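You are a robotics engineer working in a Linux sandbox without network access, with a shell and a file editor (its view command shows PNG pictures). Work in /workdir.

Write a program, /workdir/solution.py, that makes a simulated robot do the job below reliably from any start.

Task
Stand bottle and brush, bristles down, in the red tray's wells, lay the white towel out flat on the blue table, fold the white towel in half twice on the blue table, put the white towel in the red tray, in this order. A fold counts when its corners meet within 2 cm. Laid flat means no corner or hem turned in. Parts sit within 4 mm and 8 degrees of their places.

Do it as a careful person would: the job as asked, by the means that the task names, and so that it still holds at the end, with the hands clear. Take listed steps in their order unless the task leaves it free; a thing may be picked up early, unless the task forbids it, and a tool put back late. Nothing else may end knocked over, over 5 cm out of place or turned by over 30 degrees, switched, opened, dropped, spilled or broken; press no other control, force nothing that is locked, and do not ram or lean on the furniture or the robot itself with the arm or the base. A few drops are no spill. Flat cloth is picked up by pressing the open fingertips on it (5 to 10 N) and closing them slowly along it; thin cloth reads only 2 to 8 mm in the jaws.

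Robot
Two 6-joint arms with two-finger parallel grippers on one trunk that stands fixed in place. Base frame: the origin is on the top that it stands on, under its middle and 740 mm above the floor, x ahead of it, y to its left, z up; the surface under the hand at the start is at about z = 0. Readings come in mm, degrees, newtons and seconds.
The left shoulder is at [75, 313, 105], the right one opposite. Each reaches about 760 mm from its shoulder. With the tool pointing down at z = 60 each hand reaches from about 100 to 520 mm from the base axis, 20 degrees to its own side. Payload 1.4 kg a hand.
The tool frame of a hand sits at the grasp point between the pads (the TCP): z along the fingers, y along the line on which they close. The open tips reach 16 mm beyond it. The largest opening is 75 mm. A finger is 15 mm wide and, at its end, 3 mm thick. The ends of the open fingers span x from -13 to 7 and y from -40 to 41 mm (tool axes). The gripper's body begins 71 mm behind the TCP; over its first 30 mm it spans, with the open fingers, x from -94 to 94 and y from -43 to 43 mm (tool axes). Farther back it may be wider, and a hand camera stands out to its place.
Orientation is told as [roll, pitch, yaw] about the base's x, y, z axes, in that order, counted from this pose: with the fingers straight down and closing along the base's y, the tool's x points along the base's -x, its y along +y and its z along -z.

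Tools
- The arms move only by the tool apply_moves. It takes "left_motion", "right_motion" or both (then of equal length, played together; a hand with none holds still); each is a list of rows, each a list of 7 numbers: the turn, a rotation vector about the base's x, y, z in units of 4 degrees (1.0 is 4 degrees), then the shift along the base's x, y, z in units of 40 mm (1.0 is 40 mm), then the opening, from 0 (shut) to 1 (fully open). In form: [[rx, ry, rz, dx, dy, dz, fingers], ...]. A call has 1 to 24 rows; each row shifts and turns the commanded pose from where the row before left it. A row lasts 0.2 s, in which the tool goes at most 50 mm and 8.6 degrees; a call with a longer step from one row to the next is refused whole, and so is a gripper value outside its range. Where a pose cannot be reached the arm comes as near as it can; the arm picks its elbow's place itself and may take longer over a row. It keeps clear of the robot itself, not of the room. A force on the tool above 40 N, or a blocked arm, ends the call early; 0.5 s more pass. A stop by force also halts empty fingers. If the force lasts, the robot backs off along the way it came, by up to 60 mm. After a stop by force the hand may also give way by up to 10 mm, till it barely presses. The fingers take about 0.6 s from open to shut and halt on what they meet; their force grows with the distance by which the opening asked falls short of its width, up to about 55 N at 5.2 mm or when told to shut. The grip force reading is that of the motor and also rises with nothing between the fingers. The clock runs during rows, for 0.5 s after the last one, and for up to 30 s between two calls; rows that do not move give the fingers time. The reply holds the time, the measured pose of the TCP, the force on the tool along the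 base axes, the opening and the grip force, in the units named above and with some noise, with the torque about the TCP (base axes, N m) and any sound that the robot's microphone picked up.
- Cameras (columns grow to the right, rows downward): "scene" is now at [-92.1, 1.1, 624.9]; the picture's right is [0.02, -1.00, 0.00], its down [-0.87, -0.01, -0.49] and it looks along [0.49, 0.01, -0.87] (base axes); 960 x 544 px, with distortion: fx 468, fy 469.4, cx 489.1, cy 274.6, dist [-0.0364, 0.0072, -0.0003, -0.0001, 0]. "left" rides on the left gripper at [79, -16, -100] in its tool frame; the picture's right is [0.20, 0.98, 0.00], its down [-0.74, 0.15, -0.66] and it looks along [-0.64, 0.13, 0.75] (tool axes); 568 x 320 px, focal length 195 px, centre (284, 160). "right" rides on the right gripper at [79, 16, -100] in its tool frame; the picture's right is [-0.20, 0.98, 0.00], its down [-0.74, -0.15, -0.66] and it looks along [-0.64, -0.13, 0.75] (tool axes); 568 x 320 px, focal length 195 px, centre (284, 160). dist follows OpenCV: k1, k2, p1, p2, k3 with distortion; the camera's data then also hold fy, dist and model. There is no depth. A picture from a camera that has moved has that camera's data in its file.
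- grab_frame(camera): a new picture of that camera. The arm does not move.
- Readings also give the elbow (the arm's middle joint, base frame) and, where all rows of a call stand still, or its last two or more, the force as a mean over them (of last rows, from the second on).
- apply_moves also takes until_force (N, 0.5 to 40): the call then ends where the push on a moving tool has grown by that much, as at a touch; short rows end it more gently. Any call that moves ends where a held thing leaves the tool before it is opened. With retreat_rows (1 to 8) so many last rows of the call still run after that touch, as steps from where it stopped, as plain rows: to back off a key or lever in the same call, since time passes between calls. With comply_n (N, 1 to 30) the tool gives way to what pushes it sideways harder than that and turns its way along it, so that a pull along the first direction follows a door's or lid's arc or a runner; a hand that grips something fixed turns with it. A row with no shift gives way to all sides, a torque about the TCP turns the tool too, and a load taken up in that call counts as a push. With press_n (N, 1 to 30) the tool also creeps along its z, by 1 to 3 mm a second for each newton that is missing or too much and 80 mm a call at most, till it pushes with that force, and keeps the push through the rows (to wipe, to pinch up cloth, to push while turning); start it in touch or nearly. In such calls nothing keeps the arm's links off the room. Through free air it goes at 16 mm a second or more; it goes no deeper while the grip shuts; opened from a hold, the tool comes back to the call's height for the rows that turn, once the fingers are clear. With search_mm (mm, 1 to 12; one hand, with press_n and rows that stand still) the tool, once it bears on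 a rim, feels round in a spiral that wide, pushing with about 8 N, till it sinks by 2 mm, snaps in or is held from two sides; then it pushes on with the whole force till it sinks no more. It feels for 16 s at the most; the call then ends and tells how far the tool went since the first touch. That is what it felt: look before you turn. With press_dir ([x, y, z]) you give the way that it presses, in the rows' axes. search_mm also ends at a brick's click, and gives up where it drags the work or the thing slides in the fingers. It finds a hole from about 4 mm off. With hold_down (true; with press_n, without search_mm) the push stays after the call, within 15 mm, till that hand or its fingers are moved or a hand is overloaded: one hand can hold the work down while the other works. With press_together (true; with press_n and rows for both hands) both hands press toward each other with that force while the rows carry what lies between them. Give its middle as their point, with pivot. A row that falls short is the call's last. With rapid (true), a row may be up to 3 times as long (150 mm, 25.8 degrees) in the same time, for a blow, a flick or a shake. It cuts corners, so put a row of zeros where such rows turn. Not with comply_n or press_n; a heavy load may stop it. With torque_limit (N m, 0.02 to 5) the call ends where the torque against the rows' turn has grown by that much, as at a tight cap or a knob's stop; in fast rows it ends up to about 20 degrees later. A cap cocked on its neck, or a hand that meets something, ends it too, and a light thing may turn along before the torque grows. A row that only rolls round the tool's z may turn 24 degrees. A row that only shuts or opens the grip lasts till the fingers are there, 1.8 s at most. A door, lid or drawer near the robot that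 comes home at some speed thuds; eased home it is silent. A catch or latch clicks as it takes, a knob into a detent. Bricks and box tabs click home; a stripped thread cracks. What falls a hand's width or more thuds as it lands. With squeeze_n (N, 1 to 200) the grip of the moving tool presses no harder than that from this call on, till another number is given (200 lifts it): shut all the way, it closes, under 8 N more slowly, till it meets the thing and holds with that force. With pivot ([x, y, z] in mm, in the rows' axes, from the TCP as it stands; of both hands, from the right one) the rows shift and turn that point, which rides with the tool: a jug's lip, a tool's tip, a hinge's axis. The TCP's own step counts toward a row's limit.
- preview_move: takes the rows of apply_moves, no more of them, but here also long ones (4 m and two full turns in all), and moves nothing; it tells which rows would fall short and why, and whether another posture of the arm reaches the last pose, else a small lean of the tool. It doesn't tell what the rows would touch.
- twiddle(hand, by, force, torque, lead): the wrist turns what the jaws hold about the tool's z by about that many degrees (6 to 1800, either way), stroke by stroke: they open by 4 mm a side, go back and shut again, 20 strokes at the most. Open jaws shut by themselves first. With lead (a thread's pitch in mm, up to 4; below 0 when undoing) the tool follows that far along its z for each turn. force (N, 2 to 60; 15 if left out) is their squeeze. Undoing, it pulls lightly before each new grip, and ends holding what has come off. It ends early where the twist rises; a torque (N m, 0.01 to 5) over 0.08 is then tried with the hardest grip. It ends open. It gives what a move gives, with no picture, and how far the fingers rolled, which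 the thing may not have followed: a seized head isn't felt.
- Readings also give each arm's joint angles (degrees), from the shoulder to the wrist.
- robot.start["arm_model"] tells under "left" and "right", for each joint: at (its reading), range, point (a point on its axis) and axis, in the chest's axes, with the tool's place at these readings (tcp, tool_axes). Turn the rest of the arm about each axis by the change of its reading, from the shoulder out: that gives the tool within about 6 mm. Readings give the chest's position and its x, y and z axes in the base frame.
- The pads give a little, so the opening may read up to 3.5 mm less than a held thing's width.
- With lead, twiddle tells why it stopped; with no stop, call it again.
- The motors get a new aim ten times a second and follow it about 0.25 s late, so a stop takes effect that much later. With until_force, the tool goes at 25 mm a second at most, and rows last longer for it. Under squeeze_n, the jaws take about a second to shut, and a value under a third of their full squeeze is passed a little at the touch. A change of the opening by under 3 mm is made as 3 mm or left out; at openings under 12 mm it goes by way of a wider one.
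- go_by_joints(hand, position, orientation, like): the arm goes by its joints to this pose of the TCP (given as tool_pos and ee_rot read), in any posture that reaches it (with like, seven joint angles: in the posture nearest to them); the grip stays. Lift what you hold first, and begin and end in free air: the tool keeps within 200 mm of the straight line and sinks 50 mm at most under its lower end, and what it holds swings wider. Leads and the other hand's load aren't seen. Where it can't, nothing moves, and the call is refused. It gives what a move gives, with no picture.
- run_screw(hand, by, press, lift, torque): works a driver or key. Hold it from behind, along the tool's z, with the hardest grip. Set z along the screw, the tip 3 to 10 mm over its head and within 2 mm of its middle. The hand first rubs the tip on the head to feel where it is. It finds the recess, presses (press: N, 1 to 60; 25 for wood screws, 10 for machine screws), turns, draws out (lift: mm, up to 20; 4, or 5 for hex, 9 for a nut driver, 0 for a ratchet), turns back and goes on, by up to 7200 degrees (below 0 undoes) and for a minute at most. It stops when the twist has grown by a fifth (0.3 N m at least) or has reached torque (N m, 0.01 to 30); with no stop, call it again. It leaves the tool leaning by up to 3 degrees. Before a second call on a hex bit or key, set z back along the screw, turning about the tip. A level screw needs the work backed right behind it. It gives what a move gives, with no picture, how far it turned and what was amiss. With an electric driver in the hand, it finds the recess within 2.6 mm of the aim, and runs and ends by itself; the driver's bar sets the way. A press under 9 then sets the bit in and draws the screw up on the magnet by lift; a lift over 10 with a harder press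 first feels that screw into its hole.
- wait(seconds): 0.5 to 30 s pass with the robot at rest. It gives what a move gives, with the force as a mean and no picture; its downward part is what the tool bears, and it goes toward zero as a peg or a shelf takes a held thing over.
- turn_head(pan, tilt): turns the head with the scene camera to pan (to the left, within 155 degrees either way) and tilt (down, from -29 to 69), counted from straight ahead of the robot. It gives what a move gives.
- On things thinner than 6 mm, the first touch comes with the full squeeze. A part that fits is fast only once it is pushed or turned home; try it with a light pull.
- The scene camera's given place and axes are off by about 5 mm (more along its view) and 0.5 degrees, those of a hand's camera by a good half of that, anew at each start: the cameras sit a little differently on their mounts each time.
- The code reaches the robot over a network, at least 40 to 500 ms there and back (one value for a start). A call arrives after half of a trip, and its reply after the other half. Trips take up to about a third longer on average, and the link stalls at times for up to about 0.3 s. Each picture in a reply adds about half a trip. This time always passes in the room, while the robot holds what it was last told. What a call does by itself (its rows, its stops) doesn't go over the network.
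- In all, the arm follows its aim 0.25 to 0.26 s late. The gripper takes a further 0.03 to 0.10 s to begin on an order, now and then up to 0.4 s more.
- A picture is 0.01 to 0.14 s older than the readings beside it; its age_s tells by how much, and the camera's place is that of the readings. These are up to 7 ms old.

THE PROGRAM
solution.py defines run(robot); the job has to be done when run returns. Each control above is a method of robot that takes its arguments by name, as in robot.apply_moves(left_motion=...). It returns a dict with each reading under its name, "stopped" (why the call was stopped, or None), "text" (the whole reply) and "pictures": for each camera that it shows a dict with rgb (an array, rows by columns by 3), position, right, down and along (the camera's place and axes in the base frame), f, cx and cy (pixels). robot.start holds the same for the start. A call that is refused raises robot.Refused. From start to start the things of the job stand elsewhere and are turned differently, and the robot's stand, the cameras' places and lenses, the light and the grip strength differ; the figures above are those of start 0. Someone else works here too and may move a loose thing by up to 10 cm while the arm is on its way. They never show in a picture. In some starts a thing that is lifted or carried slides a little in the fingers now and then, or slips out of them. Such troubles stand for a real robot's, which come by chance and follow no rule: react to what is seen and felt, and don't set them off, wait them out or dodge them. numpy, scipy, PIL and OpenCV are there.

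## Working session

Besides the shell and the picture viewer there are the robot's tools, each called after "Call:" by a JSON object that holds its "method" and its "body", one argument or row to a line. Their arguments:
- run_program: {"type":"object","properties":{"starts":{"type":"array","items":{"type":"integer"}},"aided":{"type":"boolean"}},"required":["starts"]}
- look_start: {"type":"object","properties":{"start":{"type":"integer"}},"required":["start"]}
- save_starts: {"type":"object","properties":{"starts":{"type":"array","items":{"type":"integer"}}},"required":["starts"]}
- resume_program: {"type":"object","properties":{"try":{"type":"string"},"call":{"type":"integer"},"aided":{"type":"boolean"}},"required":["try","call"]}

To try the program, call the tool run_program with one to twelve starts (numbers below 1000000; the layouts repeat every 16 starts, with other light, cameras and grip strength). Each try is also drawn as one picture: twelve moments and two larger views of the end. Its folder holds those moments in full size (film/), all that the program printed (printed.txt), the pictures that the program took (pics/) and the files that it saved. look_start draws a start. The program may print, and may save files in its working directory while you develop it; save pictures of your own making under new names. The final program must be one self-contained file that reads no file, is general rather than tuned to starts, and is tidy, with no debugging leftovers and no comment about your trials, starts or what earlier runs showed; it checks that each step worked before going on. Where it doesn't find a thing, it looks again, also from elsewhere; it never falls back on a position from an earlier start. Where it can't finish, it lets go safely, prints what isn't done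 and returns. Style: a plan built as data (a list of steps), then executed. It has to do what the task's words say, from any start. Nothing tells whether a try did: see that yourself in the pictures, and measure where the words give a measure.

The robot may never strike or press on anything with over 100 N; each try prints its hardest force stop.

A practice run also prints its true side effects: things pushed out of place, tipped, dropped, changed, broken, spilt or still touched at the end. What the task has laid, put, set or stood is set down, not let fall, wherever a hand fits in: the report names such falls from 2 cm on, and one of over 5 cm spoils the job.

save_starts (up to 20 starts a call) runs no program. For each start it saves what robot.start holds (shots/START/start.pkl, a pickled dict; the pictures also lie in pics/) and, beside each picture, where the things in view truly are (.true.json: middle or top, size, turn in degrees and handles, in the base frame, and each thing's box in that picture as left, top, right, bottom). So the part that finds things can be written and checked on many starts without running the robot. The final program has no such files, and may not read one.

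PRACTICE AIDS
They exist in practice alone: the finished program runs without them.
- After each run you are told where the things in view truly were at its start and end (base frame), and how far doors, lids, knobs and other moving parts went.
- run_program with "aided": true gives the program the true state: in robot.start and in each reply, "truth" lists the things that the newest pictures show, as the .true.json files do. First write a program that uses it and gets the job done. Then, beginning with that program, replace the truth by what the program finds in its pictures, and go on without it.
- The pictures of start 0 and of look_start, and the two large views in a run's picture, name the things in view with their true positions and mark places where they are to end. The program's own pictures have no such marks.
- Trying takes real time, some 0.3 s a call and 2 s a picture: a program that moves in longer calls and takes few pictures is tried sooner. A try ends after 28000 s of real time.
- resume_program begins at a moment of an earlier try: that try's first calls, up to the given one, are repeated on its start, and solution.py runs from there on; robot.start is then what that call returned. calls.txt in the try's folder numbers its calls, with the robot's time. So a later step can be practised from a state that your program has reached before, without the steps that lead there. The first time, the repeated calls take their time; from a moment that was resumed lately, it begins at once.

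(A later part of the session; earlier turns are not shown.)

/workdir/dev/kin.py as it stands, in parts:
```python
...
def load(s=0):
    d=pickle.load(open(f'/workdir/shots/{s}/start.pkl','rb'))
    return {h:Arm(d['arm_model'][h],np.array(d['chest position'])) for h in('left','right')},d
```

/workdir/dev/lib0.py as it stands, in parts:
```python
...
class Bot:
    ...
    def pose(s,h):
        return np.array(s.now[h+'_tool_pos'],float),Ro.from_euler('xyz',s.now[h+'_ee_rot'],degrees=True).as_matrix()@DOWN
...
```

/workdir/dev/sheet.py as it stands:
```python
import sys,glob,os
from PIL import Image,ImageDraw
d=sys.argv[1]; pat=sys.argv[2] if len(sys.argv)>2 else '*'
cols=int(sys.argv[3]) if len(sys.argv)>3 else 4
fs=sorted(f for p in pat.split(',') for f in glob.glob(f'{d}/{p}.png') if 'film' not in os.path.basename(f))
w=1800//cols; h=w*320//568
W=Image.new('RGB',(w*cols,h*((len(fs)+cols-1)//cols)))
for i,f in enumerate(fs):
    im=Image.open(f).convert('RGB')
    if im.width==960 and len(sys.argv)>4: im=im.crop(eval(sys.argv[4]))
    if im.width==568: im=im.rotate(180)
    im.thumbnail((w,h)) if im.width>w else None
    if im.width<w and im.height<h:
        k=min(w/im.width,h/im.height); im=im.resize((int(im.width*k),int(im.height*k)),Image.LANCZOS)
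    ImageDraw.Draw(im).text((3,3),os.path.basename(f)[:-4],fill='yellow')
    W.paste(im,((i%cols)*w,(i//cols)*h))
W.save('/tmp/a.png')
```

Call:
{"method": "resume_program", "body": {
  "try": "013_start0",
  "call": 82,
  "aided": true
}}

```text
start 0: the program ran to its end; ended at 166 s after 28 calls; force stops 0; side effects: none; picture: runs/015_start0/film.png
truly, at the start (base frame, mm): green spotter bottle middle [471.0, 396.0, 62.0], turned 180.0 degrees; tamping brush middle [511.0, 201.0, 53.0], turned -144.0 degrees; white towel middle [343.0, -215.0, 9.0], its own corners [[350.0, -307.0, 9.0], [555.0, -96.0, 18.0], [234.0, -71.0, 3.0], [179.0, -355.0, 3.0]], 67% lying open; blue table top [265.0, 10.0, 0.0], turned -90.0 degrees; red tray top [265.0, 168.0, 4.0], turned 90.0 degrees; red tray middle [265.0, 200.0, 18.0], turned 90.0 degrees; red carpet disc middle [291.0, -570.0, 24.0], turned 90.0 degrees; blue carpet disc middle [237.0, -570.0, 24.0], turned 90.0 degrees; clear press plate middle [255.0, 830.0, 20.0], turned 90.0 degrees; disc stand middle [210.0, -570.0, 9.0], turned 90.0 degrees; clear press plate middle [165.0, 830.0, 20.0], turned 90.0 degrees; green carpet disc middle [183.0, -570.0, 24.0], turned 90.0 degrees; plate board middle [165.0, 830.0, 9.0], turned 90.0 degrees; collecting vial middle [300.0, -665.0, 28.0], turned 90.0 degrees; yellow carpet disc middle [129.0, -570.0, 24.0], turned 90.0 degrees; collecting vial middle [248.0, -665.0, 28.0], turned 90.0 degrees
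truly, at the end (base frame, mm): green spotter bottle middle [471.0, 396.0, 62.0], turned 180.0 degrees; tamping brush middle [511.0, 201.0, 53.0], turned -144.0 degrees; white towel middle [346.0, -253.0, 13.0], its own corners [[416.0, -398.0, 21.0], [413.0, -408.0, 3.0], [403.0, -290.0, 25.0], [387.0, -314.0, 16.0]], 34% lying open; blue table top [265.0, 10.0, 0.0], turned -90.0 degrees; red tray top [265.0, 168.0, 4.0], turned 90.0 degrees; red carpet disc middle [291.0, -570.0, 24.0], turned 90.0 degrees; blue carpet disc middle [237.0, -570.0, 24.0], turned 90.0 degrees; red tray middle [265.0, 200.0, 18.0], turned 90.0 degrees; green carpet disc middle [183.0, -570.0, 24.0], turned 90.0 degrees; disc stand middle [210.0, -570.0, 9.0], turned 90.0 degrees; yellow carpet disc middle [129.0, -570.0, 24.0], turned 90.0 degrees; collecting vial middle [300.0, -665.0, 28.0], turned 90.0 degrees; collecting vial middle [248.0, -665.0, 28.0], turned 90.0 degrees; collecting vial middle [196.0, -665.0, 28.0], turned 90.0 degrees; collecting vial middle [144.0, -665.0, 28.0], turned 90.0 degrees
  towel 02 [[409.0, -406.0, 21.0], [404.0, -416.0, 3.0], [391.0, 0.0, 3.0], [379.0, -1.0, 15.0]] 21.0 0.51 sides [ 21. 416.  17. 406.] {}
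hover          t=138.8 R [358.6, -26.3, 60.6] [-8.4, -1.3, 2.0] F[1.0, 0.3, 2.4] o46.6 g0.1 
down           t=141.8 R [359.2, -7.9, 22.4] [-9.0, -0.9, 2.1] F[-4.1, -5.1, 1.4] o46.6 g0.2 
pressed        t=143.9 R [359.2, -7.6, 22.0] [-8.9, -0.9, 2.1] F[2.9, 1.5, 7.8] o46.2 g0.1 
pinched        t=147.3 R [360.8, -16.4, 22.4] [-7.7, -2.3, 2.5] F[2.1, 4.5, 9.1] o8.2 g49.3 
04             t=148.7 R [359.5, -19.3, 24.2] [-8.1, -1.8, 2.3] F[-3.2, -1.4, 1.2] o8.2 g49.0 
  towel 04 [[416.0, -398.0, 21.0], [413.0, -408.0, 3.0], [386.0, -7.0, 14.0], [377.0, -12.0, 22.0]] 33.0 0.51 sides [ 21. 402.  13. 388.] {}
05             t=152.3 R [370.2, -131.7, 138.9] [-1.5, 0.5, 1.7] F[3.0, 2.8, 1.5] o8.2 g49.0 
  towel 05 [[416.0, -398.0, 21.0], [413.0, -408.0, 3.0], [398.0, -120.0, 130.0], [388.0, -125.0, 137.0]] 139.0 0.4 sides [ 21. 315.  13. 298.] {}
06             t=154.8 R [374.5, -197.3, 161.4] [5.7, 0.4, 1.8] F[2.8, 0.9, 1.2] o8.2 g48.7  row 5 (row 5: joint 4 at its end (1 is at the shoulder); short by 8.0 mm and 1.0 degrees)
  towel 06 [[416.0, -398.0, 21.0], [413.0, -408.0, 3.0], [403.0, -186.0, 153.0], [392.0, -192.0, 161.0]] 161.0 0.34 sides [ 21. 268.  15. 250.] {}
07             t=158.3 R [375.5, -256.4, 93.6] [15.8, 0.3, 1.9] F[2.3, 0.9, 1.3] o8.2 g49.3 
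  towel 07 [[416.0, -398.0, 21.0], [413.0, -408.0, 3.0], [404.0, -246.0, 87.0], [393.0, -253.0, 95.0]] 95.0 0.34 sides [ 21. 183.  15. 164.] {}
08             t=160.6 R [375.6, -256.8, 92.4] [15.8, 0.2, 1.9] F[0.8, 0.5, 0.5] o22.1 g0.1 
  towel 08 [[416.0, -398.0, 21.0], [413.0, -408.0, 3.0], [403.0, -290.0, 25.0], [387.0, -314.0, 16.0]] 46.0 0.34 sides [ 21. 120.  30.  89.] {}
  towel 09 [[416.0, -398.0, 21.0], [413.0, -408.0, 3.0], [403.0, -290.0, 25.0], [387.0, -314.0, 16.0]] 46.0 0.34 sides [ 21. 120.  30.  89.] {}
```

```bash
cd /workdir; python dev/sheet.py runs/015_start0 '03a*,04*,05*,06*,07*,08*,09*' 4 '(460,130,800,330)'
```

```text
(no output)
```

View /tmp/a.png

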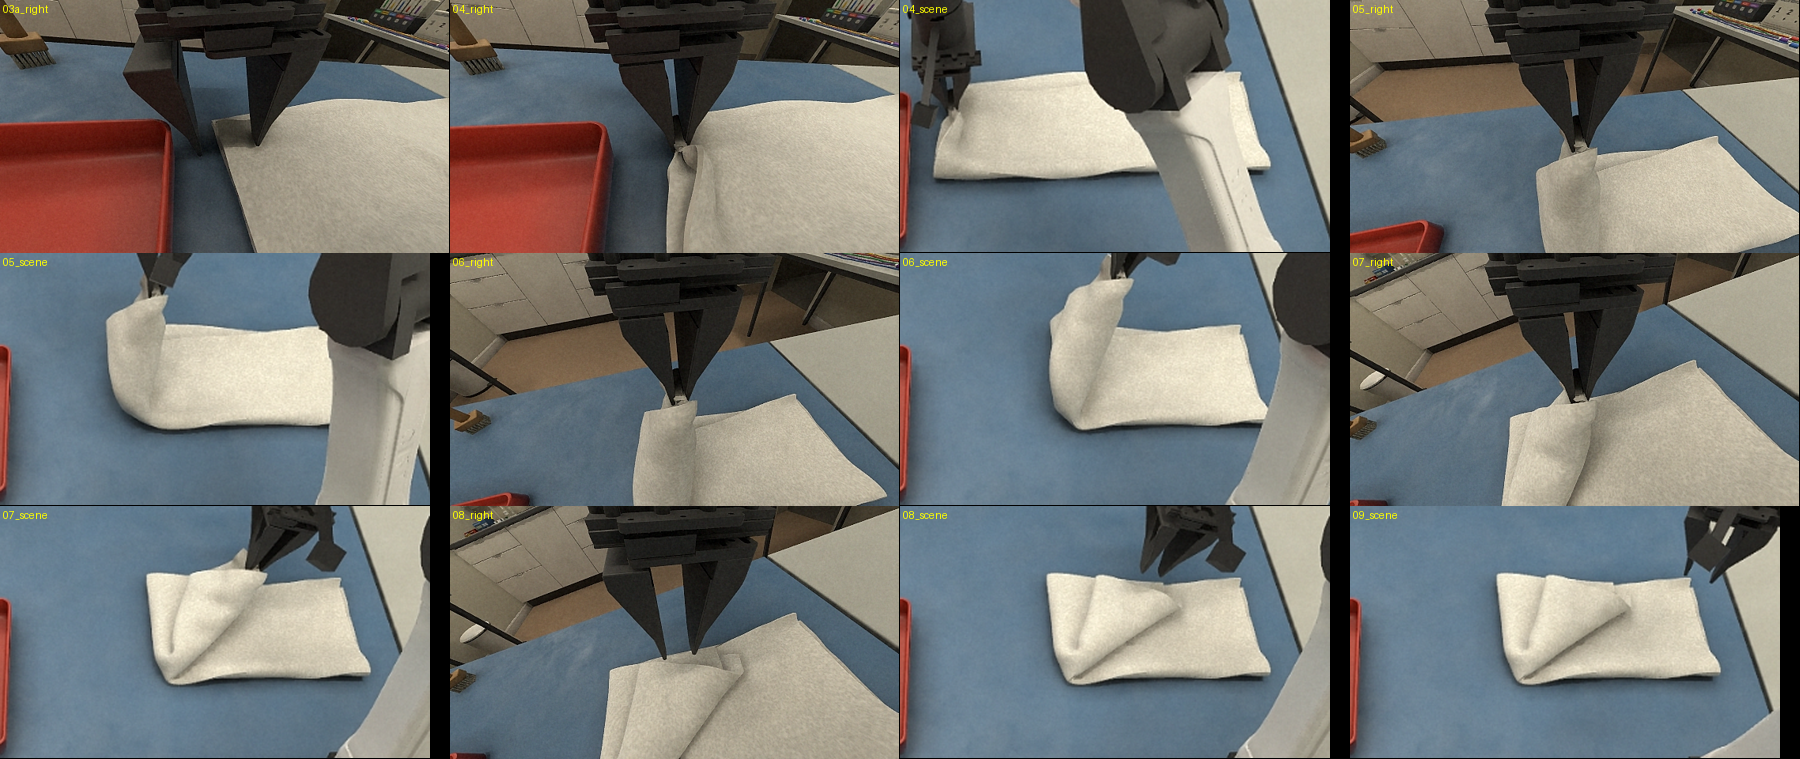

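```bash
cd /workdir; python -c "import mujoco; print(mujoco.__version__)" 2>&1; pip list 2>/dev/null | head -60; python - <<'E'
import pickle,numpy as np
np.set_printoptions(suppress=True,precision=3,linewidth=150)
for s in (0,7):
    d=pickle.load(open(f'shots/{s}/start.pkl','rb'))
    m=d['arm_model']['left']
    for k,v in m.items(): print(k,v)
    print(d['chest position'],d['chest axes'])
E
```

```text
3.10.0
at [-40.29, 5.76, 0.0, 99.62, 74.65, 90.41, -40.27]
range [[-148.0, 173.0], [-88.0, 118.0], [0.0, 0.0], [2.0, 175.0], [-88.0, 88.0], [2.0, 178.0], [-118.0, 118.0]]
point [[60.0, 300.0, -40.9], [75.3, 312.9, 0.0], [75.3, 312.9, 0.0], [95.5, 330.0, 262.7], [287.8, 493.1, 255.6], [317.9, 518.6, 181.5], [287.6, 493.3, 146.3]]
axis [[0.0, 0.0, -1.0], [-0.6467, 0.7628, 0.0], [0.0, 0.0, 0.0], [-0.6467, 0.7628, 0.0], [-0.6467, 0.7628, 0.0], [0.7628, 0.6467, -0.0006], [0.0051, -0.0051, 1.0]]
slides [False, False, False, False, False, False, False]
tcp [242.9, 493.9, 15.5]
tool_axes [[-1.0, -0.0004, 0.0051], [-0.0004, 1.0, 0.0051], [-0.0051, 0.0051, -1.0]]
[-0.2, 0.1, 105.1] [[1.0, 0.0, 0.0], [0.0, 1.0, 0.0], [0.0, 0.0, 1.0]]
at [0.54, 24.94, 0.0, 73.8, 81.57, 89.6, 0.6]
range [[-148.0, 173.0], [-88.0, 118.0], [0.0, 0.0], [2.0, 175.0], [-88.0, 88.0], [2.0, 178.0], [-118.0, 118.0]]
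point [[60.0, 300.0, -40.9], [80.0, 299.8, 0.0], [80.0, 299.8, 0.0], [191.3, 298.7, 239.4], [442.6, 296.4, 261.5], [481.7, 296.1, 187.3], [442.0, 296.2, 152.2]]
axis [[0.0, 0.0, -1.0], [0.0094, 1.0, 0.0], [0.0, 0.0, 0.0], [0.0094, 1.0, 0.0], [0.0094, 1.0, 0.0], [0.9999, -0.0094, -0.0055], [0.0056, 0.007, 1.0]]
slides [False, False, False, False, False, False, False]
tcp [397.2, 295.2, 21.4]
tool_axes [[-1.0, -0.0012, 0.0056], [-0.0012, 1.0, -0.007], [-0.0056, -0.007, -1.0]]
[-0.0, 0.1, 105.0] [[1.0, 0.0, 0.0], [0.0, 1.0, 0.0], [0.0, 0.0, 1.0]]
```

```bash
mkdir -p /workdir/src; cd /workdir; cat > src/a_geom.py <<'E'
import cv2
import numpy as np
from scipy.optimize import least_squares
from scipy.spatial.transform import Rotation

# All lengths are in mm and all angles in degrees, in the robot's base frame.

HANDS = ("left", "right")
UP = np.array([0.0, 0.0, 1.0])
FINGERS_DOWN = np.diag([-1.0, 1.0, -1.0])
FULL_OPENING = 75.0
TIP = 16.0
ARM_FOOT = {"left": np.array([60.0, 300.0, 0.0]), "right": np.array([60.0, -300.0, 0.0])}


class Trouble(Exception):
    """A step did not go as it should."""


# ---------------------------------------------------------------- geometry

def at_height(p, z):
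    return np.array([p[0], p[1], z], float)


def span(v):
    """Level length of a vector."""
    return float(np.hypot(v[0], v[1]))


def level(v):
    """Level unit vector along v."""
    return at_height(v, 0) / max(span(v), 1e-9)


def left_of(v):
    return np.array([-v[1], v[0], 0.0])


def bearing(v):
    return float(np.degrees(np.arctan2(v[1], v[0])))


def heading(angle):
    return np.array([np.cos(np.radians(angle)), np.sin(np.radians(angle)), 0.0])


def wrapped(angle, period=360.0):
    return (angle + period / 2) % period - period / 2


def turn(vector):
    return Rotation.from_rotvec(vector, degrees=True).as_matrix()


def turn_between(start, end):
    return Rotation.from_matrix(end @ start.T).as_rotvec(degrees=True)


def facing(yaw):
    """Fingers straight down, the hand's camera looking along the bearing yaw."""
    return turn(UP * yaw) @ FINGERS_DOWN


def pointing(rotation, direction, angle):
    """The same tool, leaned so that its fingers point toward a level direction."""
    return turn(-left_of(level(direction)) * angle) @ rotation


def joint_angles(hand, position, rotation):
    """The six joint angles for a tool pose, or None where the arm is too short."""
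    upper, fore = 264.0, 252.3
    tool_x, tool_z = rotation[:, 0], rotation[:, 2]
    knuckle = position - 44.7 * tool_x - 166.0 * tool_z - ARM_FOOT[hand]
    out = level(knuckle)
    pitch = np.arctan2(tool_z @ out, tool_z[2]) % (2 * np.pi)
    wrist = span(knuckle) - 20.0 - 74.1 * np.sin(pitch), knuckle[2] - 105.0 - 74.1 * np.cos(pitch)
    stretch = np.hypot(*wrist)
    if not 60.0 < stretch < 505.0:
        return None
    shoulder = np.arctan2(*wrist) - np.arccos((stretch**2 + upper**2 - fore**2) / (2 * stretch * upper))
    elbow = np.arccos((stretch**2 - upper**2 - fore**2) / (2 * upper * fore)) + np.radians(13.77)
    hinge = np.sin(pitch) * UP - np.cos(pitch) * out
    roll = np.arctan2(np.cross(hinge, tool_x) @ tool_z, -hinge @ tool_x)
    swing = np.arccos(np.clip(-tool_z @ left_of(out), -1, 1))
    return np.degrees([-np.arctan2(out[1], out[0]), shoulder, elbow, pitch - shoulder - elbow, swing, roll])


def reaches(hand, position, rotation):
    angles = joint_angles(hand, position, rotation)
    return angles is not None and bool(np.all(angles > [-140, -80, 5, -84, 10, -114])
                                       and np.all(angles < [165, 110, 168, 84, 170, 114]))


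def lean_needed(hand, position, rotation):
    """The least lean away from the arm's foot with which the hand gets to a pose."""
    for angle in range(0, 80):
        if reaches(hand, position, pointing(rotation, position - ARM_FOOT[hand], angle)):
            return angle
    return None


def within_reach(hand, position, rotation):
    angle = lean_needed(hand, position, rotation)
    if angle is None:
        raise Trouble(f"the {hand} hand cannot reach {np.round(position)}")
    return pointing(rotation, position - ARM_FOOT[hand], angle)

E
cat > src/b_rig.py <<'E'

# ---------------------------------------------------------------- the robot

class Rig:
    """The robot, moved from where its readings say that it is."""

    def __init__(self, robot):
        self.robot = robot
        self.now = robot.start
        self.gap = {hand: self.opening(hand) if self.opening(hand) > 12 else 0.0 for hand in HANDS}

    def position(self, hand):
        return np.array(self.now[hand + "_tool_pos"], float)

    def rotation(self, hand):
        return Rotation.from_euler("xyz", self.now[hand + "_ee_rot"], degrees=True).as_matrix() @ FINGERS_DOWN

    def opening(self, hand):
        return float(self.now[hand + "_opening"])

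    def cut_short(self):
        return bool(self.now["stopped"]) or any("out of reach" in key for key in self.now)

    def play(self, steps, **options):
        """Run rows given per hand as (turn, shift, opening); False if they ended early."""
        rows = {hand + "_motion": [[*map(float, np.r_[np.divide(spin, 4), np.divide(shift, 40)]),
                                    float(np.clip(gap / FULL_OPENING, 0, 1))] for spin, shift, gap in own]
                for hand, own in steps.items()}
        for hand, own in steps.items():
            self.gap[hand] = own[-1][2]
        for first in range(0, len(next(iter(rows.values()))), 24):
            self.now = self.robot.apply_moves(**{key: own[first:first + 24] for key, own in rows.items()}, **options)
            if self.cut_short():
                return False
        return True

    def move(self, paths, pace=35.0, gap=None, **options):
        """Take one or both hands through lists of (position, rotation), leaning where the reach needs it."""
        last = {hand: (self.position(hand), self.rotation(hand)) for hand in paths}
        sent = dict(last)
        steps = {hand: [] for hand in paths}
        for goals in zip(*paths.values()):
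            legs = {hand: (np.asarray(p, float) - last[hand][0], turn_between(last[hand][1], r))
                    for hand, (p, r) in zip(paths, goals)}
            count = max(int(np.ceil(max(np.linalg.norm(shift) / pace, np.linalg.norm(spin) / 7.0, 1e-6)))
                        for shift, spin in legs.values())
            for _ in range(count):
                rows = {}
                for hand, (shift, spin) in legs.items():
                    p, r = last[hand] = last[hand][0] + shift / count, turn(spin / count) @ last[hand][1]
                    r = within_reach(hand, p, r)
                    rows[hand] = turn_between(sent[hand][1], r), p - sent[hand][0]
                    sent[hand] = p, r
                parts = max(int(np.linalg.norm(spin) / 8.2) + 1 for spin, _ in rows.values())
                for hand, (spin, shift) in rows.items():
                    steps[hand] += [(spin / parts, shift / parts, self.gap[hand] if gap is None else gap)] * parts
        return self.play(steps, **options)

    def go(self, hand, position, rotation=None, **options):
        return self.move({hand: [(position, self.rotation(hand) if rotation is None else rotation)]}, **options)

    def nudge(self, shifts, pace=20.0, **options):
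        """Shift the hands' commands as they are, without turning the tools."""
        count = int(max(np.linalg.norm(shift) for shift in shifts.values()) / pace) + 1
        return self.play({hand: [(0 * UP, np.divide(shift, count), self.gap[hand])] * count
                          for hand, shift in shifts.items()}, **options)

    def settle(self, goals, within=1.5):
        """Take up what the soft joints trail behind their goals."""
        for _ in range(4):
            misses = {hand: goal - self.position(hand) for hand, goal in goals.items()}
            misses = {hand: miss for hand, miss in misses.items() if np.linalg.norm(miss) > within}
            if not misses:
                break
            self.nudge(misses)

    def fingers(self, hands, gap, rows=1, **options):
        return self.play({hand: [(0 * UP, 0 * UP, self.gap[hand] + (gap - self.gap[hand]) * (row + 1) / rows)
                                 for row in range(rows)] for hand in hands}, **options)

    def press(self, hands, force, rows=7):
        self.play({hand: [(0 * UP, 0 * UP, self.gap[hand])] * rows for hand in hands},
                  press_n=force, press_dir=[0, 0, -1])

    def lift_off(self, hands, rise=6.0):
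        """Rise out of a press until the tools really move."""
        goals = {hand: self.position(hand)[2] + rise for hand in hands}
        for _ in range(6):
            low = {hand: UP * (goal - self.position(hand)[2] + 6) for hand, goal in goals.items()
                   if self.position(hand)[2] < goal - 1}
            if not low:
                break
            self.nudge(low)

E
cat > dev/dbg.py <<'E'

# ---- development hooks
import pickle as _pk
np.set_printoptions(suppress=True, precision=1, linewidth=200)
_LOG=[]
def show(rig,tag,hs=HANDS):
    n=rig.now
    print(f"{tag:10s} t={n['clock']}",*[f"{h[0].upper()} {n[h+'_tool_pos']} {n[h+'_ee_rot']} F{n[h+'_contact_force']} o{n[h+'_opening']} g{n[h+'_finger_force']}" for h in hs],(n['stopped'] or '')[:60],*[v for k,v in n.items() if 'reach' in k])
def snap(rig,c,tag):
    r=rig.robot.grab_frame(camera=c); p=r['pictures'][c]
    t=r.get('truth'); rig.truth=t if isinstance(t,list) or t is None else t['things']
    cv2.imwrite(f'{tag}_{c}.png',p['rgb'][:,:,::-1])
    _LOG.append((tag,c,{k:v for k,v in p.items() if k!='rgb'},{k:v for k,v in rig.now.items() if k not in('pictures','text')},rig.truth))
    _pk.dump(_LOG,open('log.pkl','wb'))
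    return p
def thing(rig,name):
    return [x for x in rig.truth if name in x['name']][-1]
def true_towel(rig,tag):
    snap(rig,'scene',tag); x=thing(rig,'towel'); c=np.array(x['own_corners'])
    print('  towel',tag,c.astype(int).tolist(),x['top_z'],x['lies_open'],'xy',[round(span(c[i]-c[j])) for i,j in((0,1),(1,2),(2,3),(3,0),(0,2),(1,3))]); return c
E
cat > /tmp/t.py <<'E'
exec(open('/workdir/src/a_geom.py').read())
import pickle
np.set_printoptions(suppress=True, precision=1)
for tag,c,p,n,t in pickle.load(open('/workdir/runs/014_start0/log.pkl','rb'))[::3]:
    for h in HANDS:
        R=Rotation.from_euler('xyz',n[h+'_ee_rot'],degrees=True).as_matrix()@FINGERS_DOWN
        print(h,joint_angles(h,np.array(n[h+'_tool_pos']),R),n[h+'_joint angles'])
E
python /tmp/t.py
```

```text
left [-51.8 -19.3 108.   70.   88.8  -1.3] [-51.8, -19.4, 0.0, 108.1, 70.0, 88.8, -1.3]
right [ 18.6  11.8 106.9  53.5  92.4 -26.5] [-18.4, 11.6, 0.0, 107.0, 53.5, 87.6, 26.6]
left [-51.9 -19.2 107.9  69.9  88.8  -1.3] [-51.9, -19.4, 0.0, 108.0, 70.0, 88.9, -1.3]
right [-44.7  40.1  73.6  69.9  82.3 -42.9] [44.8, 39.9, 0.0, 73.8, 69.9, 97.7, 42.9]
left [-51.9 -19.2 107.8  70.   88.8  -1.3] [-51.9, -19.4, 0.0, 107.9, 70.0, 88.9, -1.3]
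right [-28.   21.8  75.1  85.   88.2 -26.1] [28.0, 21.7, 0.0, 75.2, 85.1, 91.9, 26.1]
left [-51.9 -19.1 107.7  70.   88.8  -1.2] [-51.9, -19.3, 0.0, 107.9, 70.0, 88.8, -1.3]
right [ 22.6  24.5  84.5  87.3 121.1  29.9] [-22.7, 24.5, 0.0, 84.6, 87.4, 58.9, -30.0]
left [-52.  -19.2 107.7  70.   88.8  -1.3] [-52.0, -19.3, 0.0, 107.8, 70.1, 88.8, -1.3]
right [ 31.9  38.9  81.6  86.  122.8  42.1] [-32.0, 38.8, 0.0, 81.6, 86.1, 57.2, -42.2]
```

```bash
cd /workdir; tail -2 runs/014_start0/calls.txt; cat > dev/x.py <<'E'
def land(rig,h,p,R,gap,force=7,top=45,tag=None):
    rig.move({h:[(at_height(p,top+35),R),(at_height(p,top),R)]},gap=gap)
    rig.settle({h:at_height(p,top)},2.5)
    if tag: snap(rig,h,tag+'h')
    rig.nudge({h:at_height(p,p[2])-rig.position(h)},pace=6,until_force=12)
    rig.press([h],force); show(rig,'pressed',[h])
def shut(rig,h,shift,tag=None,force=7):
    g=rig.gap[h]; n=int(g/8)
    rig.play({h:[(0*UP,0*UP,g)]*2+[(0*UP,shift/n,g*(1-(i+1)/n)) for i in range(n)]+[(0*UP,0*UP,0)]*3},press_n=force,press_dir=[0,0,-1]); show(rig,'pinched',[h])
    if tag: snap(rig,h,tag+'b')
def lip_pinch(rig,h,e,v,yaw,gap,inner,phi,tag,z=20,top=45):
    R=pointing(facing(yaw),v,phi)
    p=at_height(e+v*(inner-gap/2*np.cos(np.radians(phi))-TIP*np.sin(np.radians(phi))),z+gap/2*np.sin(np.radians(phi))*.5)
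    land(rig,h,p,R,gap,tag=tag,top=top+gap/2*np.sin(np.radians(phi))); snap(rig,h,tag+'a')
    shut(rig,h,v*gap/2*.9,tag)
def park(rig,hs=HANDS):
    rig.move({h:[([200,480*s,170],pointing(facing(50*s),heading(50*s),20))] for h in hs for s in [1 if h=='left' else -1]},pace=45)
E
cat > dev/e10.py <<'E'
def run(robot):
    rig=Rig(robot)
    def look(tag,h='left'): show(rig,tag,[h]); c=true_towel(rig,tag); snap(rig,h,tag); return c
    c=true_towel(rig,'00')
    land(rig,'right',np.array([340,-255,32.]),facing(0),30,force=5,top=65); look('01','right')
    rig.play({'right':[(0*UP,np.array([-60,150,0])/10,30)]*10},press_n=5,press_dir=[0,0,-1]); look('02','right')
    rig.lift_off(['right'],30); park(rig,['right']); c=true_towel(rig,'03')
    e=c[1]+[-72,207,0]; v=heading(-90)
    rig.go('left',[280,100,150],facing(0))
    lip_pinch(rig,'left',e,v,0,70,48,18,'04',z=22,top=55)
    rig.lift_off(['left']); look('05')
    S=rig.position('left')
    rig.move({'left':[(S+[0,-30,80],facing(0)),(S+[0,-80,170],facing(0)),(S+[0,-100,230],facing(0))]},pace=20); look('06')
    rig.move({'left':[([265,50,265],facing(0)),([265,255,265],facing(0))]},pace=25); look('07')
    P=lambda y,z,t:([265,y,z],pointing(facing(0),heading(90),t))
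    rig.move({'left':[P(255,215,0),P(215,170,5),P(160,115,15)]},pace=15); look('08')
    rig.move({'left':[P(110,65,25),P(88,42,30)]},pace=12); look('09')
    rig.fingers(['left'],45,2); look('10')
    rig.move({'left':[P(70,75,30),P(60,130,10)]},pace=15)
    park(rig); look('11')
E
cat > dev/mk.sh <<'E'
#!/bin/bash
cd /workdir; cat src/a_geom.py src/b_rig.py dev/dbg.py dev/x.py dev/$1.py > solution.py; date
E
chmod +x dev/mk.sh; dev/mk.sh e10
```

```text
109 171.5 s apply_moves
110 171.7 s grab_frame
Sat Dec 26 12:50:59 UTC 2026
```

Call:
{"method": "resume_program", "body": {
  "try": "014_start0",
  "call": 110,
  "aided": true
}}

```text
start 0: the program ran to its end; ended at 243 s after 50 calls; force stops 0; side effects: none; picture: runs/016_start0/film.png
truly, at the start (base frame, mm): green spotter bottle middle [471.0, 396.0, 62.0], turned 180.0 degrees; tamping brush middle [511.0, 201.0, 53.0], turned -144.0 degrees; white towel middle [343.0, -215.0, 9.0], its own corners [[350.0, -307.0, 9.0], [555.0, -96.0, 18.0], [234.0, -71.0, 3.0], [179.0, -355.0, 3.0]], 67% lying open; blue table top [265.0, 10.0, 0.0], turned -90.0 degrees; red tray top [265.0, 168.0, 4.0], turned 90.0 degrees; red tray middle [265.0, 200.0, 18.0], turned 90.0 degrees; red carpet disc middle [291.0, -570.0, 24.0], turned 90.0 degrees; blue carpet disc middle [237.0, -570.0, 24.0], turned 90.0 degrees; clear press plate middle [255.0, 830.0, 20.0], turned 90.0 degrees; disc stand middle [210.0, -570.0, 9.0], turned 90.0 degrees; clear press plate middle [165.0, 830.0, 20.0], turned 90.0 degrees; green carpet disc middle [183.0, -570.0, 24.0], turned 90.0 degrees; plate board middle [165.0, 830.0, 9.0], turned 90.0 degrees; collecting vial middle [300.0, -665.0, 28.0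], turned 90.0 degrees; yellow carpet disc middle [129.0, -570.0, 24.0], turned 90.0 degrees; collecting vial middle [248.0, -665.0, 28.0], turned 90.0 degrees
truly, at the end (base frame, mm): green spotter bottle middle [471.0, 396.0, 62.0], turned 180.0 degrees; tamping brush middle [511.0, 201.0, 53.0], turned -144.0 degrees; white towel middle [266.0, 174.0, 20.0], its own corners [[354.0, 266.0, 7.0], [347.0, 286.0, 7.0], [359.0, 197.0, 7.0], [329.0, 267.0, 7.0]], 26% lying open; blue table top [265.0, 10.0, 0.0], turned -90.0 degrees; red tray top [265.0, 167.0, 4.0], turned 90.0 degrees; green carpet disc middle [183.0, -570.0, 24.0], turned 90.0 degrees; blue carpet disc middle [237.0, -570.0, 24.0], turned 90.0 degrees; yellow carpet disc middle [129.0, -570.0, 24.0], turned 90.0 degrees; disc stand middle [210.0, -570.0, 9.0], turned 90.0 degrees; red carpet disc middle [291.0, -570.0, 24.0], turned 90.0 degrees; collecting vial middle [196.0, -665.0, 28.0], turned 90.0 degrees; collecting vial middle [248.0, -665.0, 28.0], turned 90.0 degrees; collecting vial middle [144.0, -665.0, 28.0], turned 90.0 degrees; collecting vial middle [300.0, -665.0, 28.0], turned 90.0 degrees; red tray middle [265.0, 200.0, 18.0], turned 90.0 degrees; white extractor lid middle [65.0, -745.0, 21.0], turned 90.0 degrees
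  towel 00 [[413, -403, 21], [411, -412, 3], [401, -403, 27], [391, -428, 11]] 35.0 0.27 xy [9, 13, 27, 33, 12, 26]
pressed    t=180.0 R [340.4, -254.1, 28.9] [-0.8, -1.4, -0.8] F[-0.3, -1.1, 5.7] o29.6 g0.0 
01         t=180.0 R [340.4, -254.1, 28.9] [-0.8, -1.4, -0.8] F[-0.3, -1.1, 5.7] o29.6 g0.0 
  towel 01 [[413, -403, 21], [411, -412, 3], [401, -403, 26], [391, -428, 12]] 37.0 0.27 xy [9, 13, 27, 33, 12, 26]
02         t=183.5 R [283.8, -109.0, 28.9] [-0.9, -2.1, -0.5] F[-1.4, -4.7, 5.3] o29.6 g0.1 
  towel 02 [[362, -254, 21], [360, -264, 3], [350, -255, 26], [341, -280, 12]] 37.0 0.27 xy [10, 13, 27, 33, 12, 25]
  towel 03 [[362, -254, 21], [360, -264, 3], [350, -255, 26], [341, -280, 12]] 35.0 0.27 xy [10, 13, 27, 33, 12, 25]
pressed    t=203.8 L [287.8, -67.5, 29.2] [-18.3, -0.5, -0.4] F[1.6, -0.5, 8.3] o69.7 g0.1 
pinched    t=207.5 L [288.2, -102.6, 29.6] [-21.4, 0.1, -0.1] F[-1.6, 3.9, 7.6] o8.5 g39.6 
05         t=210.7 L [286.8, -98.3, 36.3] [-19.1, 0.4, 0.0] F[-3.8, 5.7, -1.6] o8.2 g38.9 
  towel 05 [[360, -265, 20], [357, -274, 3], [349, -262, 25], [338, -288, 12]] 42.0 0.25 xy [9, 14, 28, 32, 11, 24]
06         t=215.3 L [287.6, -192.9, 241.9] [-38.3, -16.9, 5.9] F[-1.0, 2.5, -3.4] o8.2 g38.0 
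  towel 06 [[377, -170, 44], [358, -146, 24], [387, -175, 95], [364, -177, 45]] 251.0 0.09 xy [31, 41, 23, 15, 11, 32]
07         t=220.7 L [263.7, 247.2, 284.7] [-11.0, -27.8, 2.0] F[0.8, -1.5, 0.7] o8.2 g36.9 
  towel 07 [[359, 295, 104], [319, 324, 86], [367, 287, 154], [349, 281, 102]] 316.0 0.1 xy [49, 61, 19, 17, 11, 52]
08         t=225.4 L [262.0, 162.5, 117.1] [14.4, 0.2, -0.4] F[-1.7, 1.3, -0.7] o7.8 g35.9 
  towel 08 [[355, 261, 7], [358, 280, 10], [359, 197, 9], [336, 264, 7]] 123.0 0.18 xy [19, 83, 71, 19, 64, 27]
09         t=229.0 L [265.3, 89.5, 42.6] [29.8, -0.5, 0.2] F[-3.5, 4.4, -0.2] o7.8 g35.2 
  towel 09 [[354, 266, 7], [347, 286, 7], [359, 197, 8], [329, 267, 7]] 48.0 0.25 xy [21, 90, 76, 25, 69, 26]
10         t=236.4 L [265.2, 89.6, 42.9] [29.7, -0.4, 0.3] F[0.3, -0.3, -0.2] o44.9 g0.0 
  towel 10 [[354, 266, 7], [347, 286, 7], [359, 197, 7], [329, 267, 7]] 44.0 0.26 xy [21, 90, 76, 25, 69, 26]
11         t=242.2 L [199.9, 476.8, 175.0] [-1.1, -19.9, 50.1] F[-0.9, -0.8, -2.3] o44.9 g0.1 
  towel 11 [[354, 266, 7], [347, 286, 7], [359, 197, 7], [329, 267, 7]] 40.0 0.26 xy [21, 90, 76, 25, 69, 26]
```

```bash
cd /workdir; head -12 runs/016_start0/printed.txt; python dev/sheet.py runs/016_start0 '03*,04*,05*,06*,07*,08*,09*,10*,11_scene' 5 '(260,100,700,350)'
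```

```text
  towel 00 [[413, -403, 21], [411, -412, 3], [401, -403, 27], [391, -428, 11]] 35.0 0.27 xy [9, 13, 27, 33, 12, 26]
pressed    t=180.0 R [340.4, -254.1, 28.9] [-0.8, -1.4, -0.8] F[-0.3, -1.1, 5.7] o29.6 g0.0 
01         t=180.0 R [340.4, -254.1, 28.9] [-0.8, -1.4, -0.8] F[-0.3, -1.1, 5.7] o29.6 g0.0 
  towel 01 [[413, -403, 21], [411, -412, 3], [401, -403, 26], [391, -428, 12]] 37.0 0.27 xy [9, 13, 27, 33, 12, 26]
02         t=183.5 R [283.8, -109.0, 28.9] [-0.9, -2.1, -0.5] F[-1.4, -4.7, 5.3] o29.6 g0.1 
  towel 02 [[362, -254, 21], [360, -264, 3], [350, -255, 26], [341, -280, 12]] 37.0 0.27 xy [10, 13, 27, 33, 12, 25]
  towel 03 [[362, -254, 21], [360, -264, 3], [350, -255, 26], [341, -280, 12]] 35.0 0.27 xy [10, 13, 27, 33, 12, 25]
pressed    t=203.8 L [287.8, -67.5, 29.2] [-18.3, -0.5, -0.4] F[1.6, -0.5, 8.3] o69.7 g0.1 
pinched    t=207.5 L [288.2, -102.6, 29.6] [-21.4, 0.1, -0.1] F[-1.6, 3.9, 7.6] o8.5 g39.6 
05         t=210.7 L [286.8, -98.3, 36.3] [-19.1, 0.4, 0.0] F[-3.8, 5.7, -1.6] o8.2 g38.9 
  towel 05 [[360, -265, 20], [357, -274, 3], [349, -262, 25], [338, -288, 12]] 42.0 0.25 xy [9, 14, 28, 32, 11, 24]
06         t=215.3 L [287.6, -192.9, 241.9] [-38.3, -16.9, 5.9] F[-1.0, 2.5, -3.4] o8.2 g38.0 
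```

View /tmp/a.png

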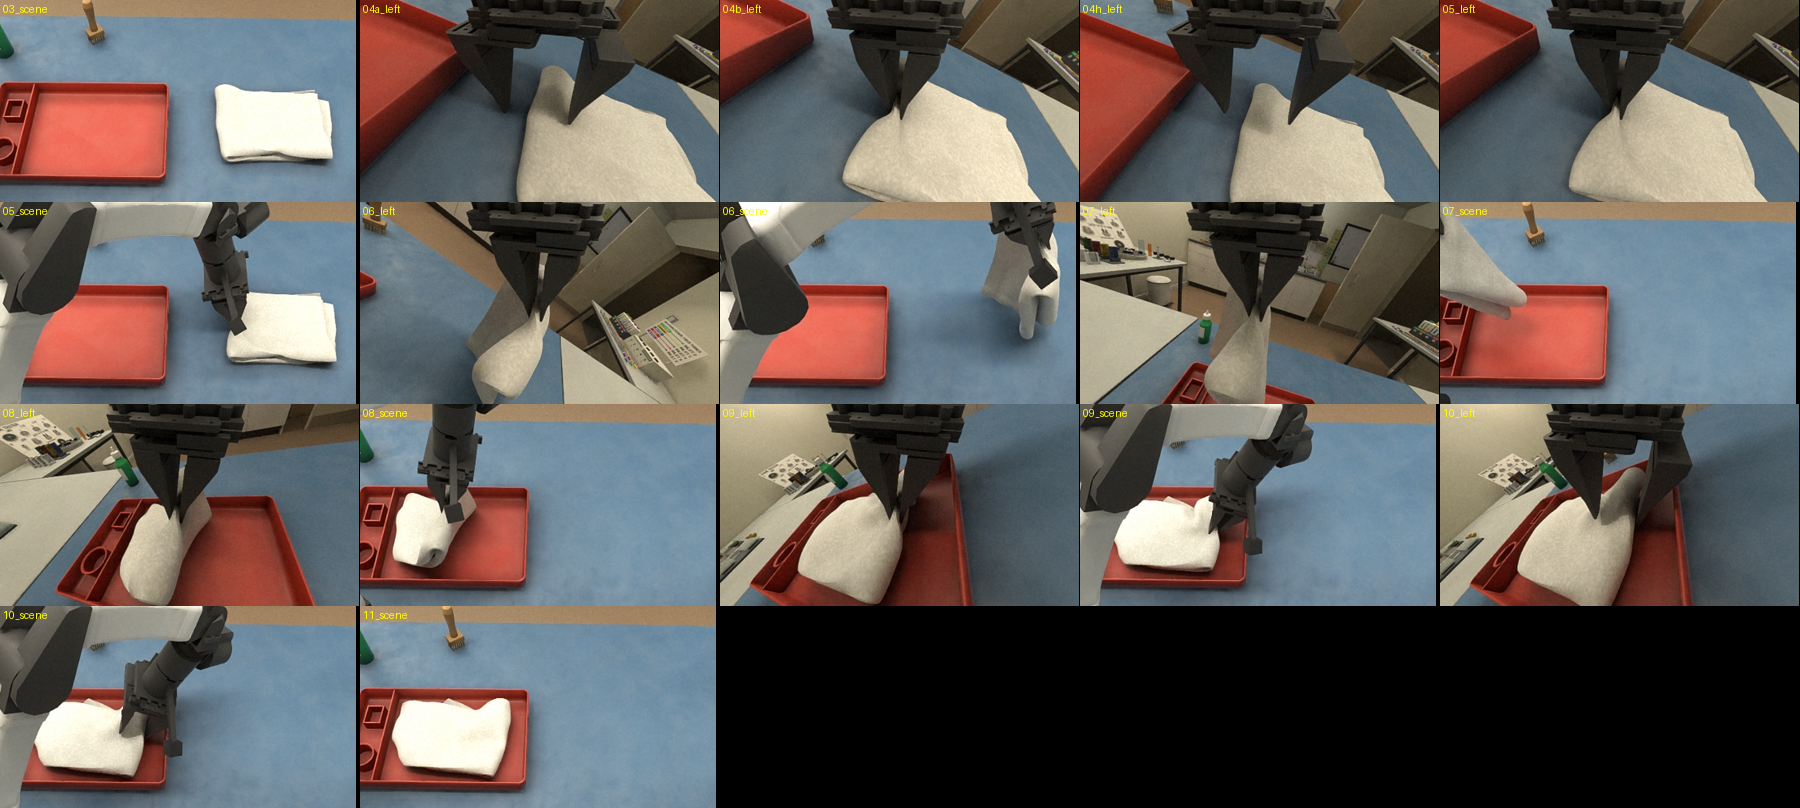

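```bash
cd /workdir; sed -n 128,142p runs/016_start0/calls.txt | tr '\n' ';'; cat > dev/e11.py <<'E'
def run(robot):
    rig=Rig(robot); rig.gap['left']=0
    def look(tag,h='left'): show(rig,tag,[h]); c=true_towel(rig,tag); snap(rig,h,tag); return c
    P=lambda x,y,z,t:([x,y,z],pointing(facing(0),heading(-90),t))
    rig.move({'left':[P(282,-80,85,25),P(272,-20,115,30)]},pace=15); look('06')
    rig.move({'left':[P(265,70,112,30)]},pace=15); look('07')
    rig.move({'left':[P(265,165,100,20)]},pace=15); look('08')
    rig.move({'left':[P(265,215,72,10),P(265,245,42,0)]},pace=12); look('09')
    rig.fingers(['left'],45,1); look('10')
    rig.move({'left':[P(265,245,130,0)]},pace=15)
    park(rig); look('11')
E
dev/mk.sh e11
```

```text
128 197.0 s apply_moves;129 197.9 s apply_moves;130 198.9 s apply_moves;131 199.2 s grab_frame;132 201.6 s apply_moves;133 203.8 s apply_moves;134 204.0 s grab_frame;135 207.5 s apply_moves;136 207.7 s grab_frame;137 208.8 s apply_moves;138 209.8 s apply_moves;139 210.7 s apply_moves;140 211.0 s grab_frame;141 211.4 s grab_frame;142 215.3 s apply_moves;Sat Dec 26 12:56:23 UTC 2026
```

Call:
{"method": "resume_program", "body": {
  "try": "016_start0",
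  "call": 139,
  "aided": true
}}

```text
start 0: the program ran to its end; ended at 231 s after 19 calls; force stops 0; side effects: none; picture: runs/017_start0/film.png
truly, at the start (base frame, mm): green spotter bottle middle [471.0, 396.0, 62.0], turned 180.0 degrees; tamping brush middle [511.0, 201.0, 53.0], turned -144.0 degrees; white towel middle [343.0, -215.0, 9.0], its own corners [[350.0, -307.0, 9.0], [555.0, -96.0, 18.0], [234.0, -71.0, 3.0], [179.0, -355.0, 3.0]], 67% lying open; blue table top [265.0, 10.0, 0.0], turned -90.0 degrees; red tray top [265.0, 168.0, 4.0], turned 90.0 degrees; red tray middle [265.0, 200.0, 18.0], turned 90.0 degrees; red carpet disc middle [291.0, -570.0, 24.0], turned 90.0 degrees; blue carpet disc middle [237.0, -570.0, 24.0], turned 90.0 degrees; clear press plate middle [255.0, 830.0, 20.0], turned 90.0 degrees; disc stand middle [210.0, -570.0, 9.0], turned 90.0 degrees; clear press plate middle [165.0, 830.0, 20.0], turned 90.0 degrees; green carpet disc middle [183.0, -570.0, 24.0], turned 90.0 degrees; plate board middle [165.0, 830.0, 9.0], turned 90.0 degrees; collecting vial middle [300.0, -665.0, 28.0], turned 90.0 degrees; yellow carpet disc middle [129.0, -570.0, 24.0], turned 90.0 degrees; collecting vial middle [248.0, -665.0, 28.0], turned 90.0 degrees
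truly, at the end (base frame, mm): green spotter bottle middle [471.0, 396.0, 62.0], turned 180.0 degrees; tamping brush middle [511.0, 201.0, 53.0], turned -144.0 degrees; white towel middle [261.0, 165.0, 17.0], its own corners [[341.0, 66.0, 19.0], [334.0, 54.0, 8.0], [339.0, 88.0, 28.0], [322.0, 58.0, 19.0]], 27% lying open; blue table top [265.0, 10.0, 0.0], turned -90.0 degrees; red tray top [265.0, 168.0, 4.0], turned 90.0 degrees; green carpet disc middle [183.0, -570.0, 24.0], turned 90.0 degrees; blue carpet disc middle [237.0, -570.0, 24.0], turned 90.0 degrees; yellow carpet disc middle [129.0, -570.0, 24.0], turned 90.0 degrees; disc stand middle [210.0, -570.0, 9.0], turned 90.0 degrees; red carpet disc middle [291.0, -570.0, 24.0], turned 90.0 degrees; collecting vial middle [196.0, -665.0, 28.0], turned 90.0 degrees; collecting vial middle [248.0, -665.0, 28.0], turned 90.0 degrees; collecting vial middle [144.0, -665.0, 28.0], turned 90.0 degrees; collecting vial middle [300.0, -665.0, 28.0], turned 90.0 degrees; red tray middle [265.0, 200.0, 18.0], turned 90.0 degrees; white extractor lid middle [65.0, -745.0, 21.0], turned 90.0 degrees
06         t=213.3 L [270.4, -20.5, 105.7] [-27.3, 0.1, 0.2] F[2.6, -2.9, 0.7] o8.2 g38.4 
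  towel 06 [[354, -153, 20], [351, -163, 3], [342, -151, 25], [334, -178, 13]] 110.0 0.21 xy [10, 15, 28, 32, 12, 23]
07         t=216.3 L [267.8, 69.6, 113.0] [-30.3, -0.3, -0.1] F[2.3, -1.4, 0.3] o8.2 g38.7 
  towel 07 [[348, -69, 20], [345, -79, 3], [343, -58, 25], [330, -88, 15]] 121.0 0.21 xy [10, 21, 33, 26, 12, 17]
08         t=219.4 L [265.3, 160.5, 104.6] [-22.6, 0.4, -0.4] F[3.1, -0.5, 0.5] o8.2 g38.5 
  towel 08 [[346, 8, 27], [339, 6, 3], [342, 27, 59], [327, 2, 30]] 113.0 0.22 xy [7, 21, 29, 20, 19, 13]
09         t=222.9 L [263.0, 242.2, 45.2] [-1.0, -0.6, -0.1] F[0.4, -1.6, 0.9] o8.2 g37.5 
  towel 09 [[341, 66, 19], [334, 54, 8], [339, 88, 28], [322, 58, 19]] 54.0 0.25 xy [14, 34, 34, 21, 22, 13]
10         t=224.9 L [263.2, 246.6, 44.3] [0.4, -0.8, -0.1] F[-1.5, -0.4, 0.4] o45.2 g0.0 
  towel 10 [[341, 66, 19], [334, 54, 8], [339, 88, 28], [322, 58, 19]] 44.0 0.27 xy [14, 34, 34, 21, 22, 13]
11         t=230.0 L [199.0, 476.3, 172.3] [0.1, -20.0, 50.1] F[0.0, -2.4, -2.5] o45.2 g0.1 
  towel 11 [[341, 66, 19], [334, 54, 8], [339, 88, 28], [322, 58, 19]] 44.0 0.27 xy [14, 34, 34, 21, 22, 13]
```

```bash
cd /workdir; python dev/sheet.py runs/017_start0 '06*,07*,08*,09*,10*,11_scene' 4 '(260,100,700,350)'
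```

```text
(no output)
```

View /tmp/a.png

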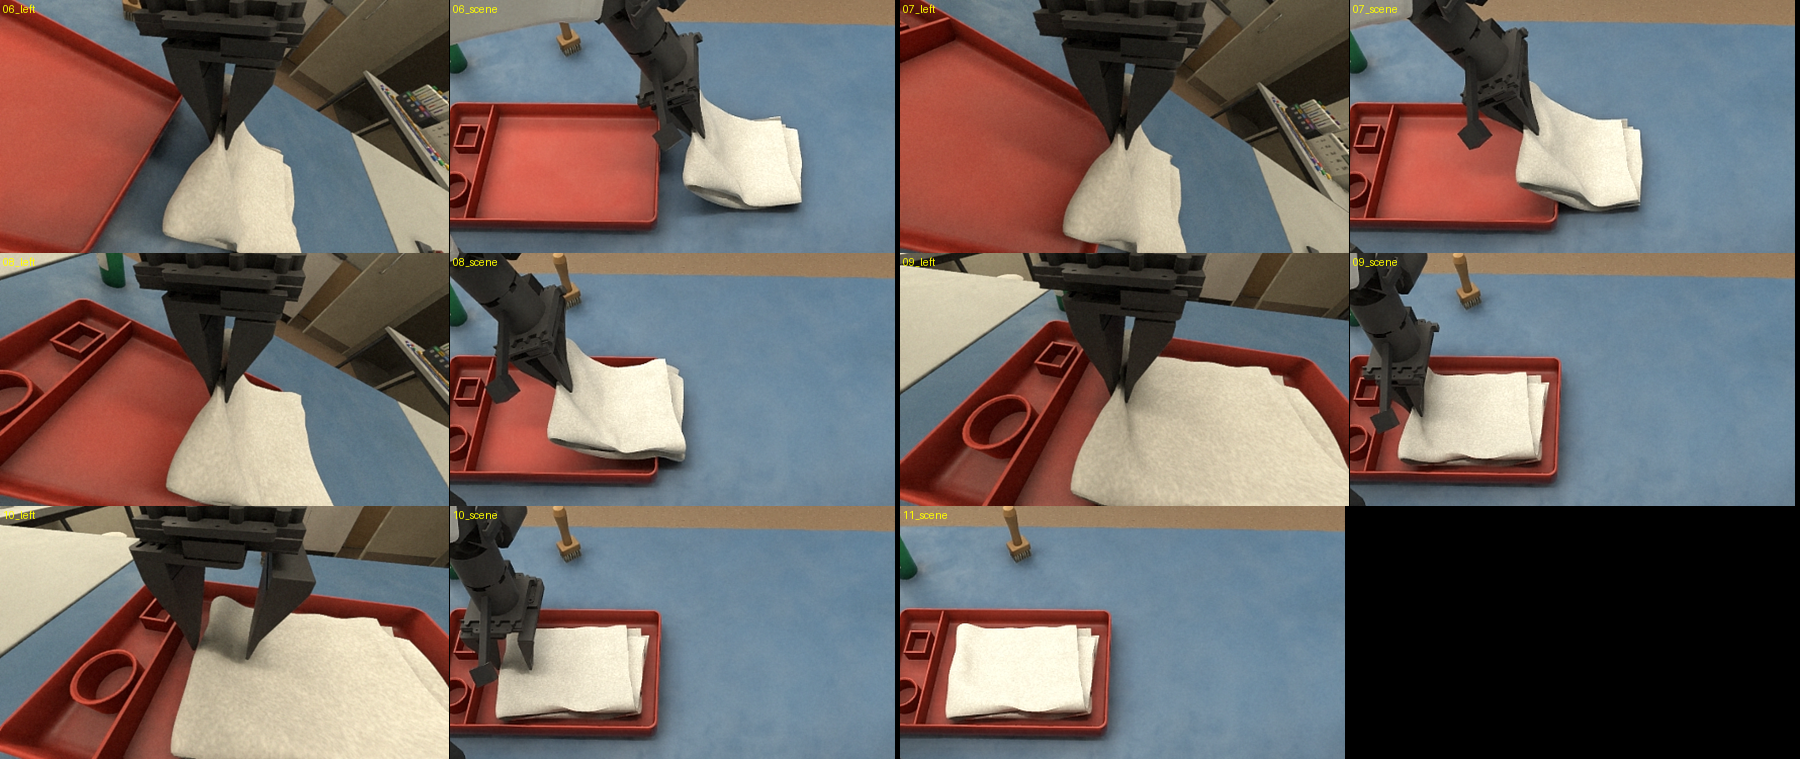

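```bash
cd /workdir; sed -n 118,128p runs/016_start0/calls.txt | tr '\n' ';'; cat > dev/e12.py <<'E'
def run(robot):
    rig=Rig(robot); h='left'
    def look(tag,h='left'): show(rig,tag,[h]); c=true_towel(rig,tag); snap(rig,h,tag); return c
    c=true_towel(rig,'00')
    e=np.array([340.,-205,0]); v=heading(-90); th=55; gap=56
    R=pointing(facing(0),v,th); z=R[:,2]; w=v*np.cos(np.radians(th))+UP*np.sin(np.radians(th))
    tcp=lambda low: low-TIP*z+w*gap/2
    rig.move({h:[([280,200,170],facing(0)),(tcp(e-v*25+UP*70),R),(tcp(e-v*25+UP*25),R)]},gap=gap)
    rig.settle({h:tcp(e-v*25+UP*25)},2.5); snap(rig,h,'01')
    rig.nudge({h:-UP*20},pace=6,until_force=12); rig.press([h],4); look('02')
    rig.play({h:[(0*UP,v*7,gap)]*5},press_n=4,press_dir=[0,0,-1]); look('03')
    shut(rig,h,v*8-UP*15,'04',force=4)
    rig.lift_off([h]); look('05')
    S=rig.position(h)
    P=lambda x,y,z,t:([x,y,z],pointing(facing(0),heading(-90),t))
    rig.move({'left':[P(S[0]-10,S[1]+30,60,55),P(272,-60,80,50),P(268,-10,105,45)]},pace=15); look('06')
    rig.move({'left':[P(265,70,105,45)]},pace=15); look('07')
    rig.move({'left':[P(265,165,95,35)]},pace=15); look('08')
    rig.move({'left':[P(265,215,72,15),P(265,250,42,0)]},pace=12); look('09')
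    rig.fingers(['left'],45,1); look('10')
    rig.move({'left':[P(265,245,130,0)]},pace=15)
    park(rig); look('11')
E
dev/mk.sh e12
```

```text
118 183.5 s apply_moves;119 183.7 s grab_frame;120 184.3 s grab_frame;121 185.7 s apply_moves;122 186.6 s apply_moves;123 189.2 s apply_moves;124 189.4 s grab_frame;125 192.7 s apply_moves;126 195.1 s apply_moves;127 196.0 s apply_moves;128 197.0 s apply_moves;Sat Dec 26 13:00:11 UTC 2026
```

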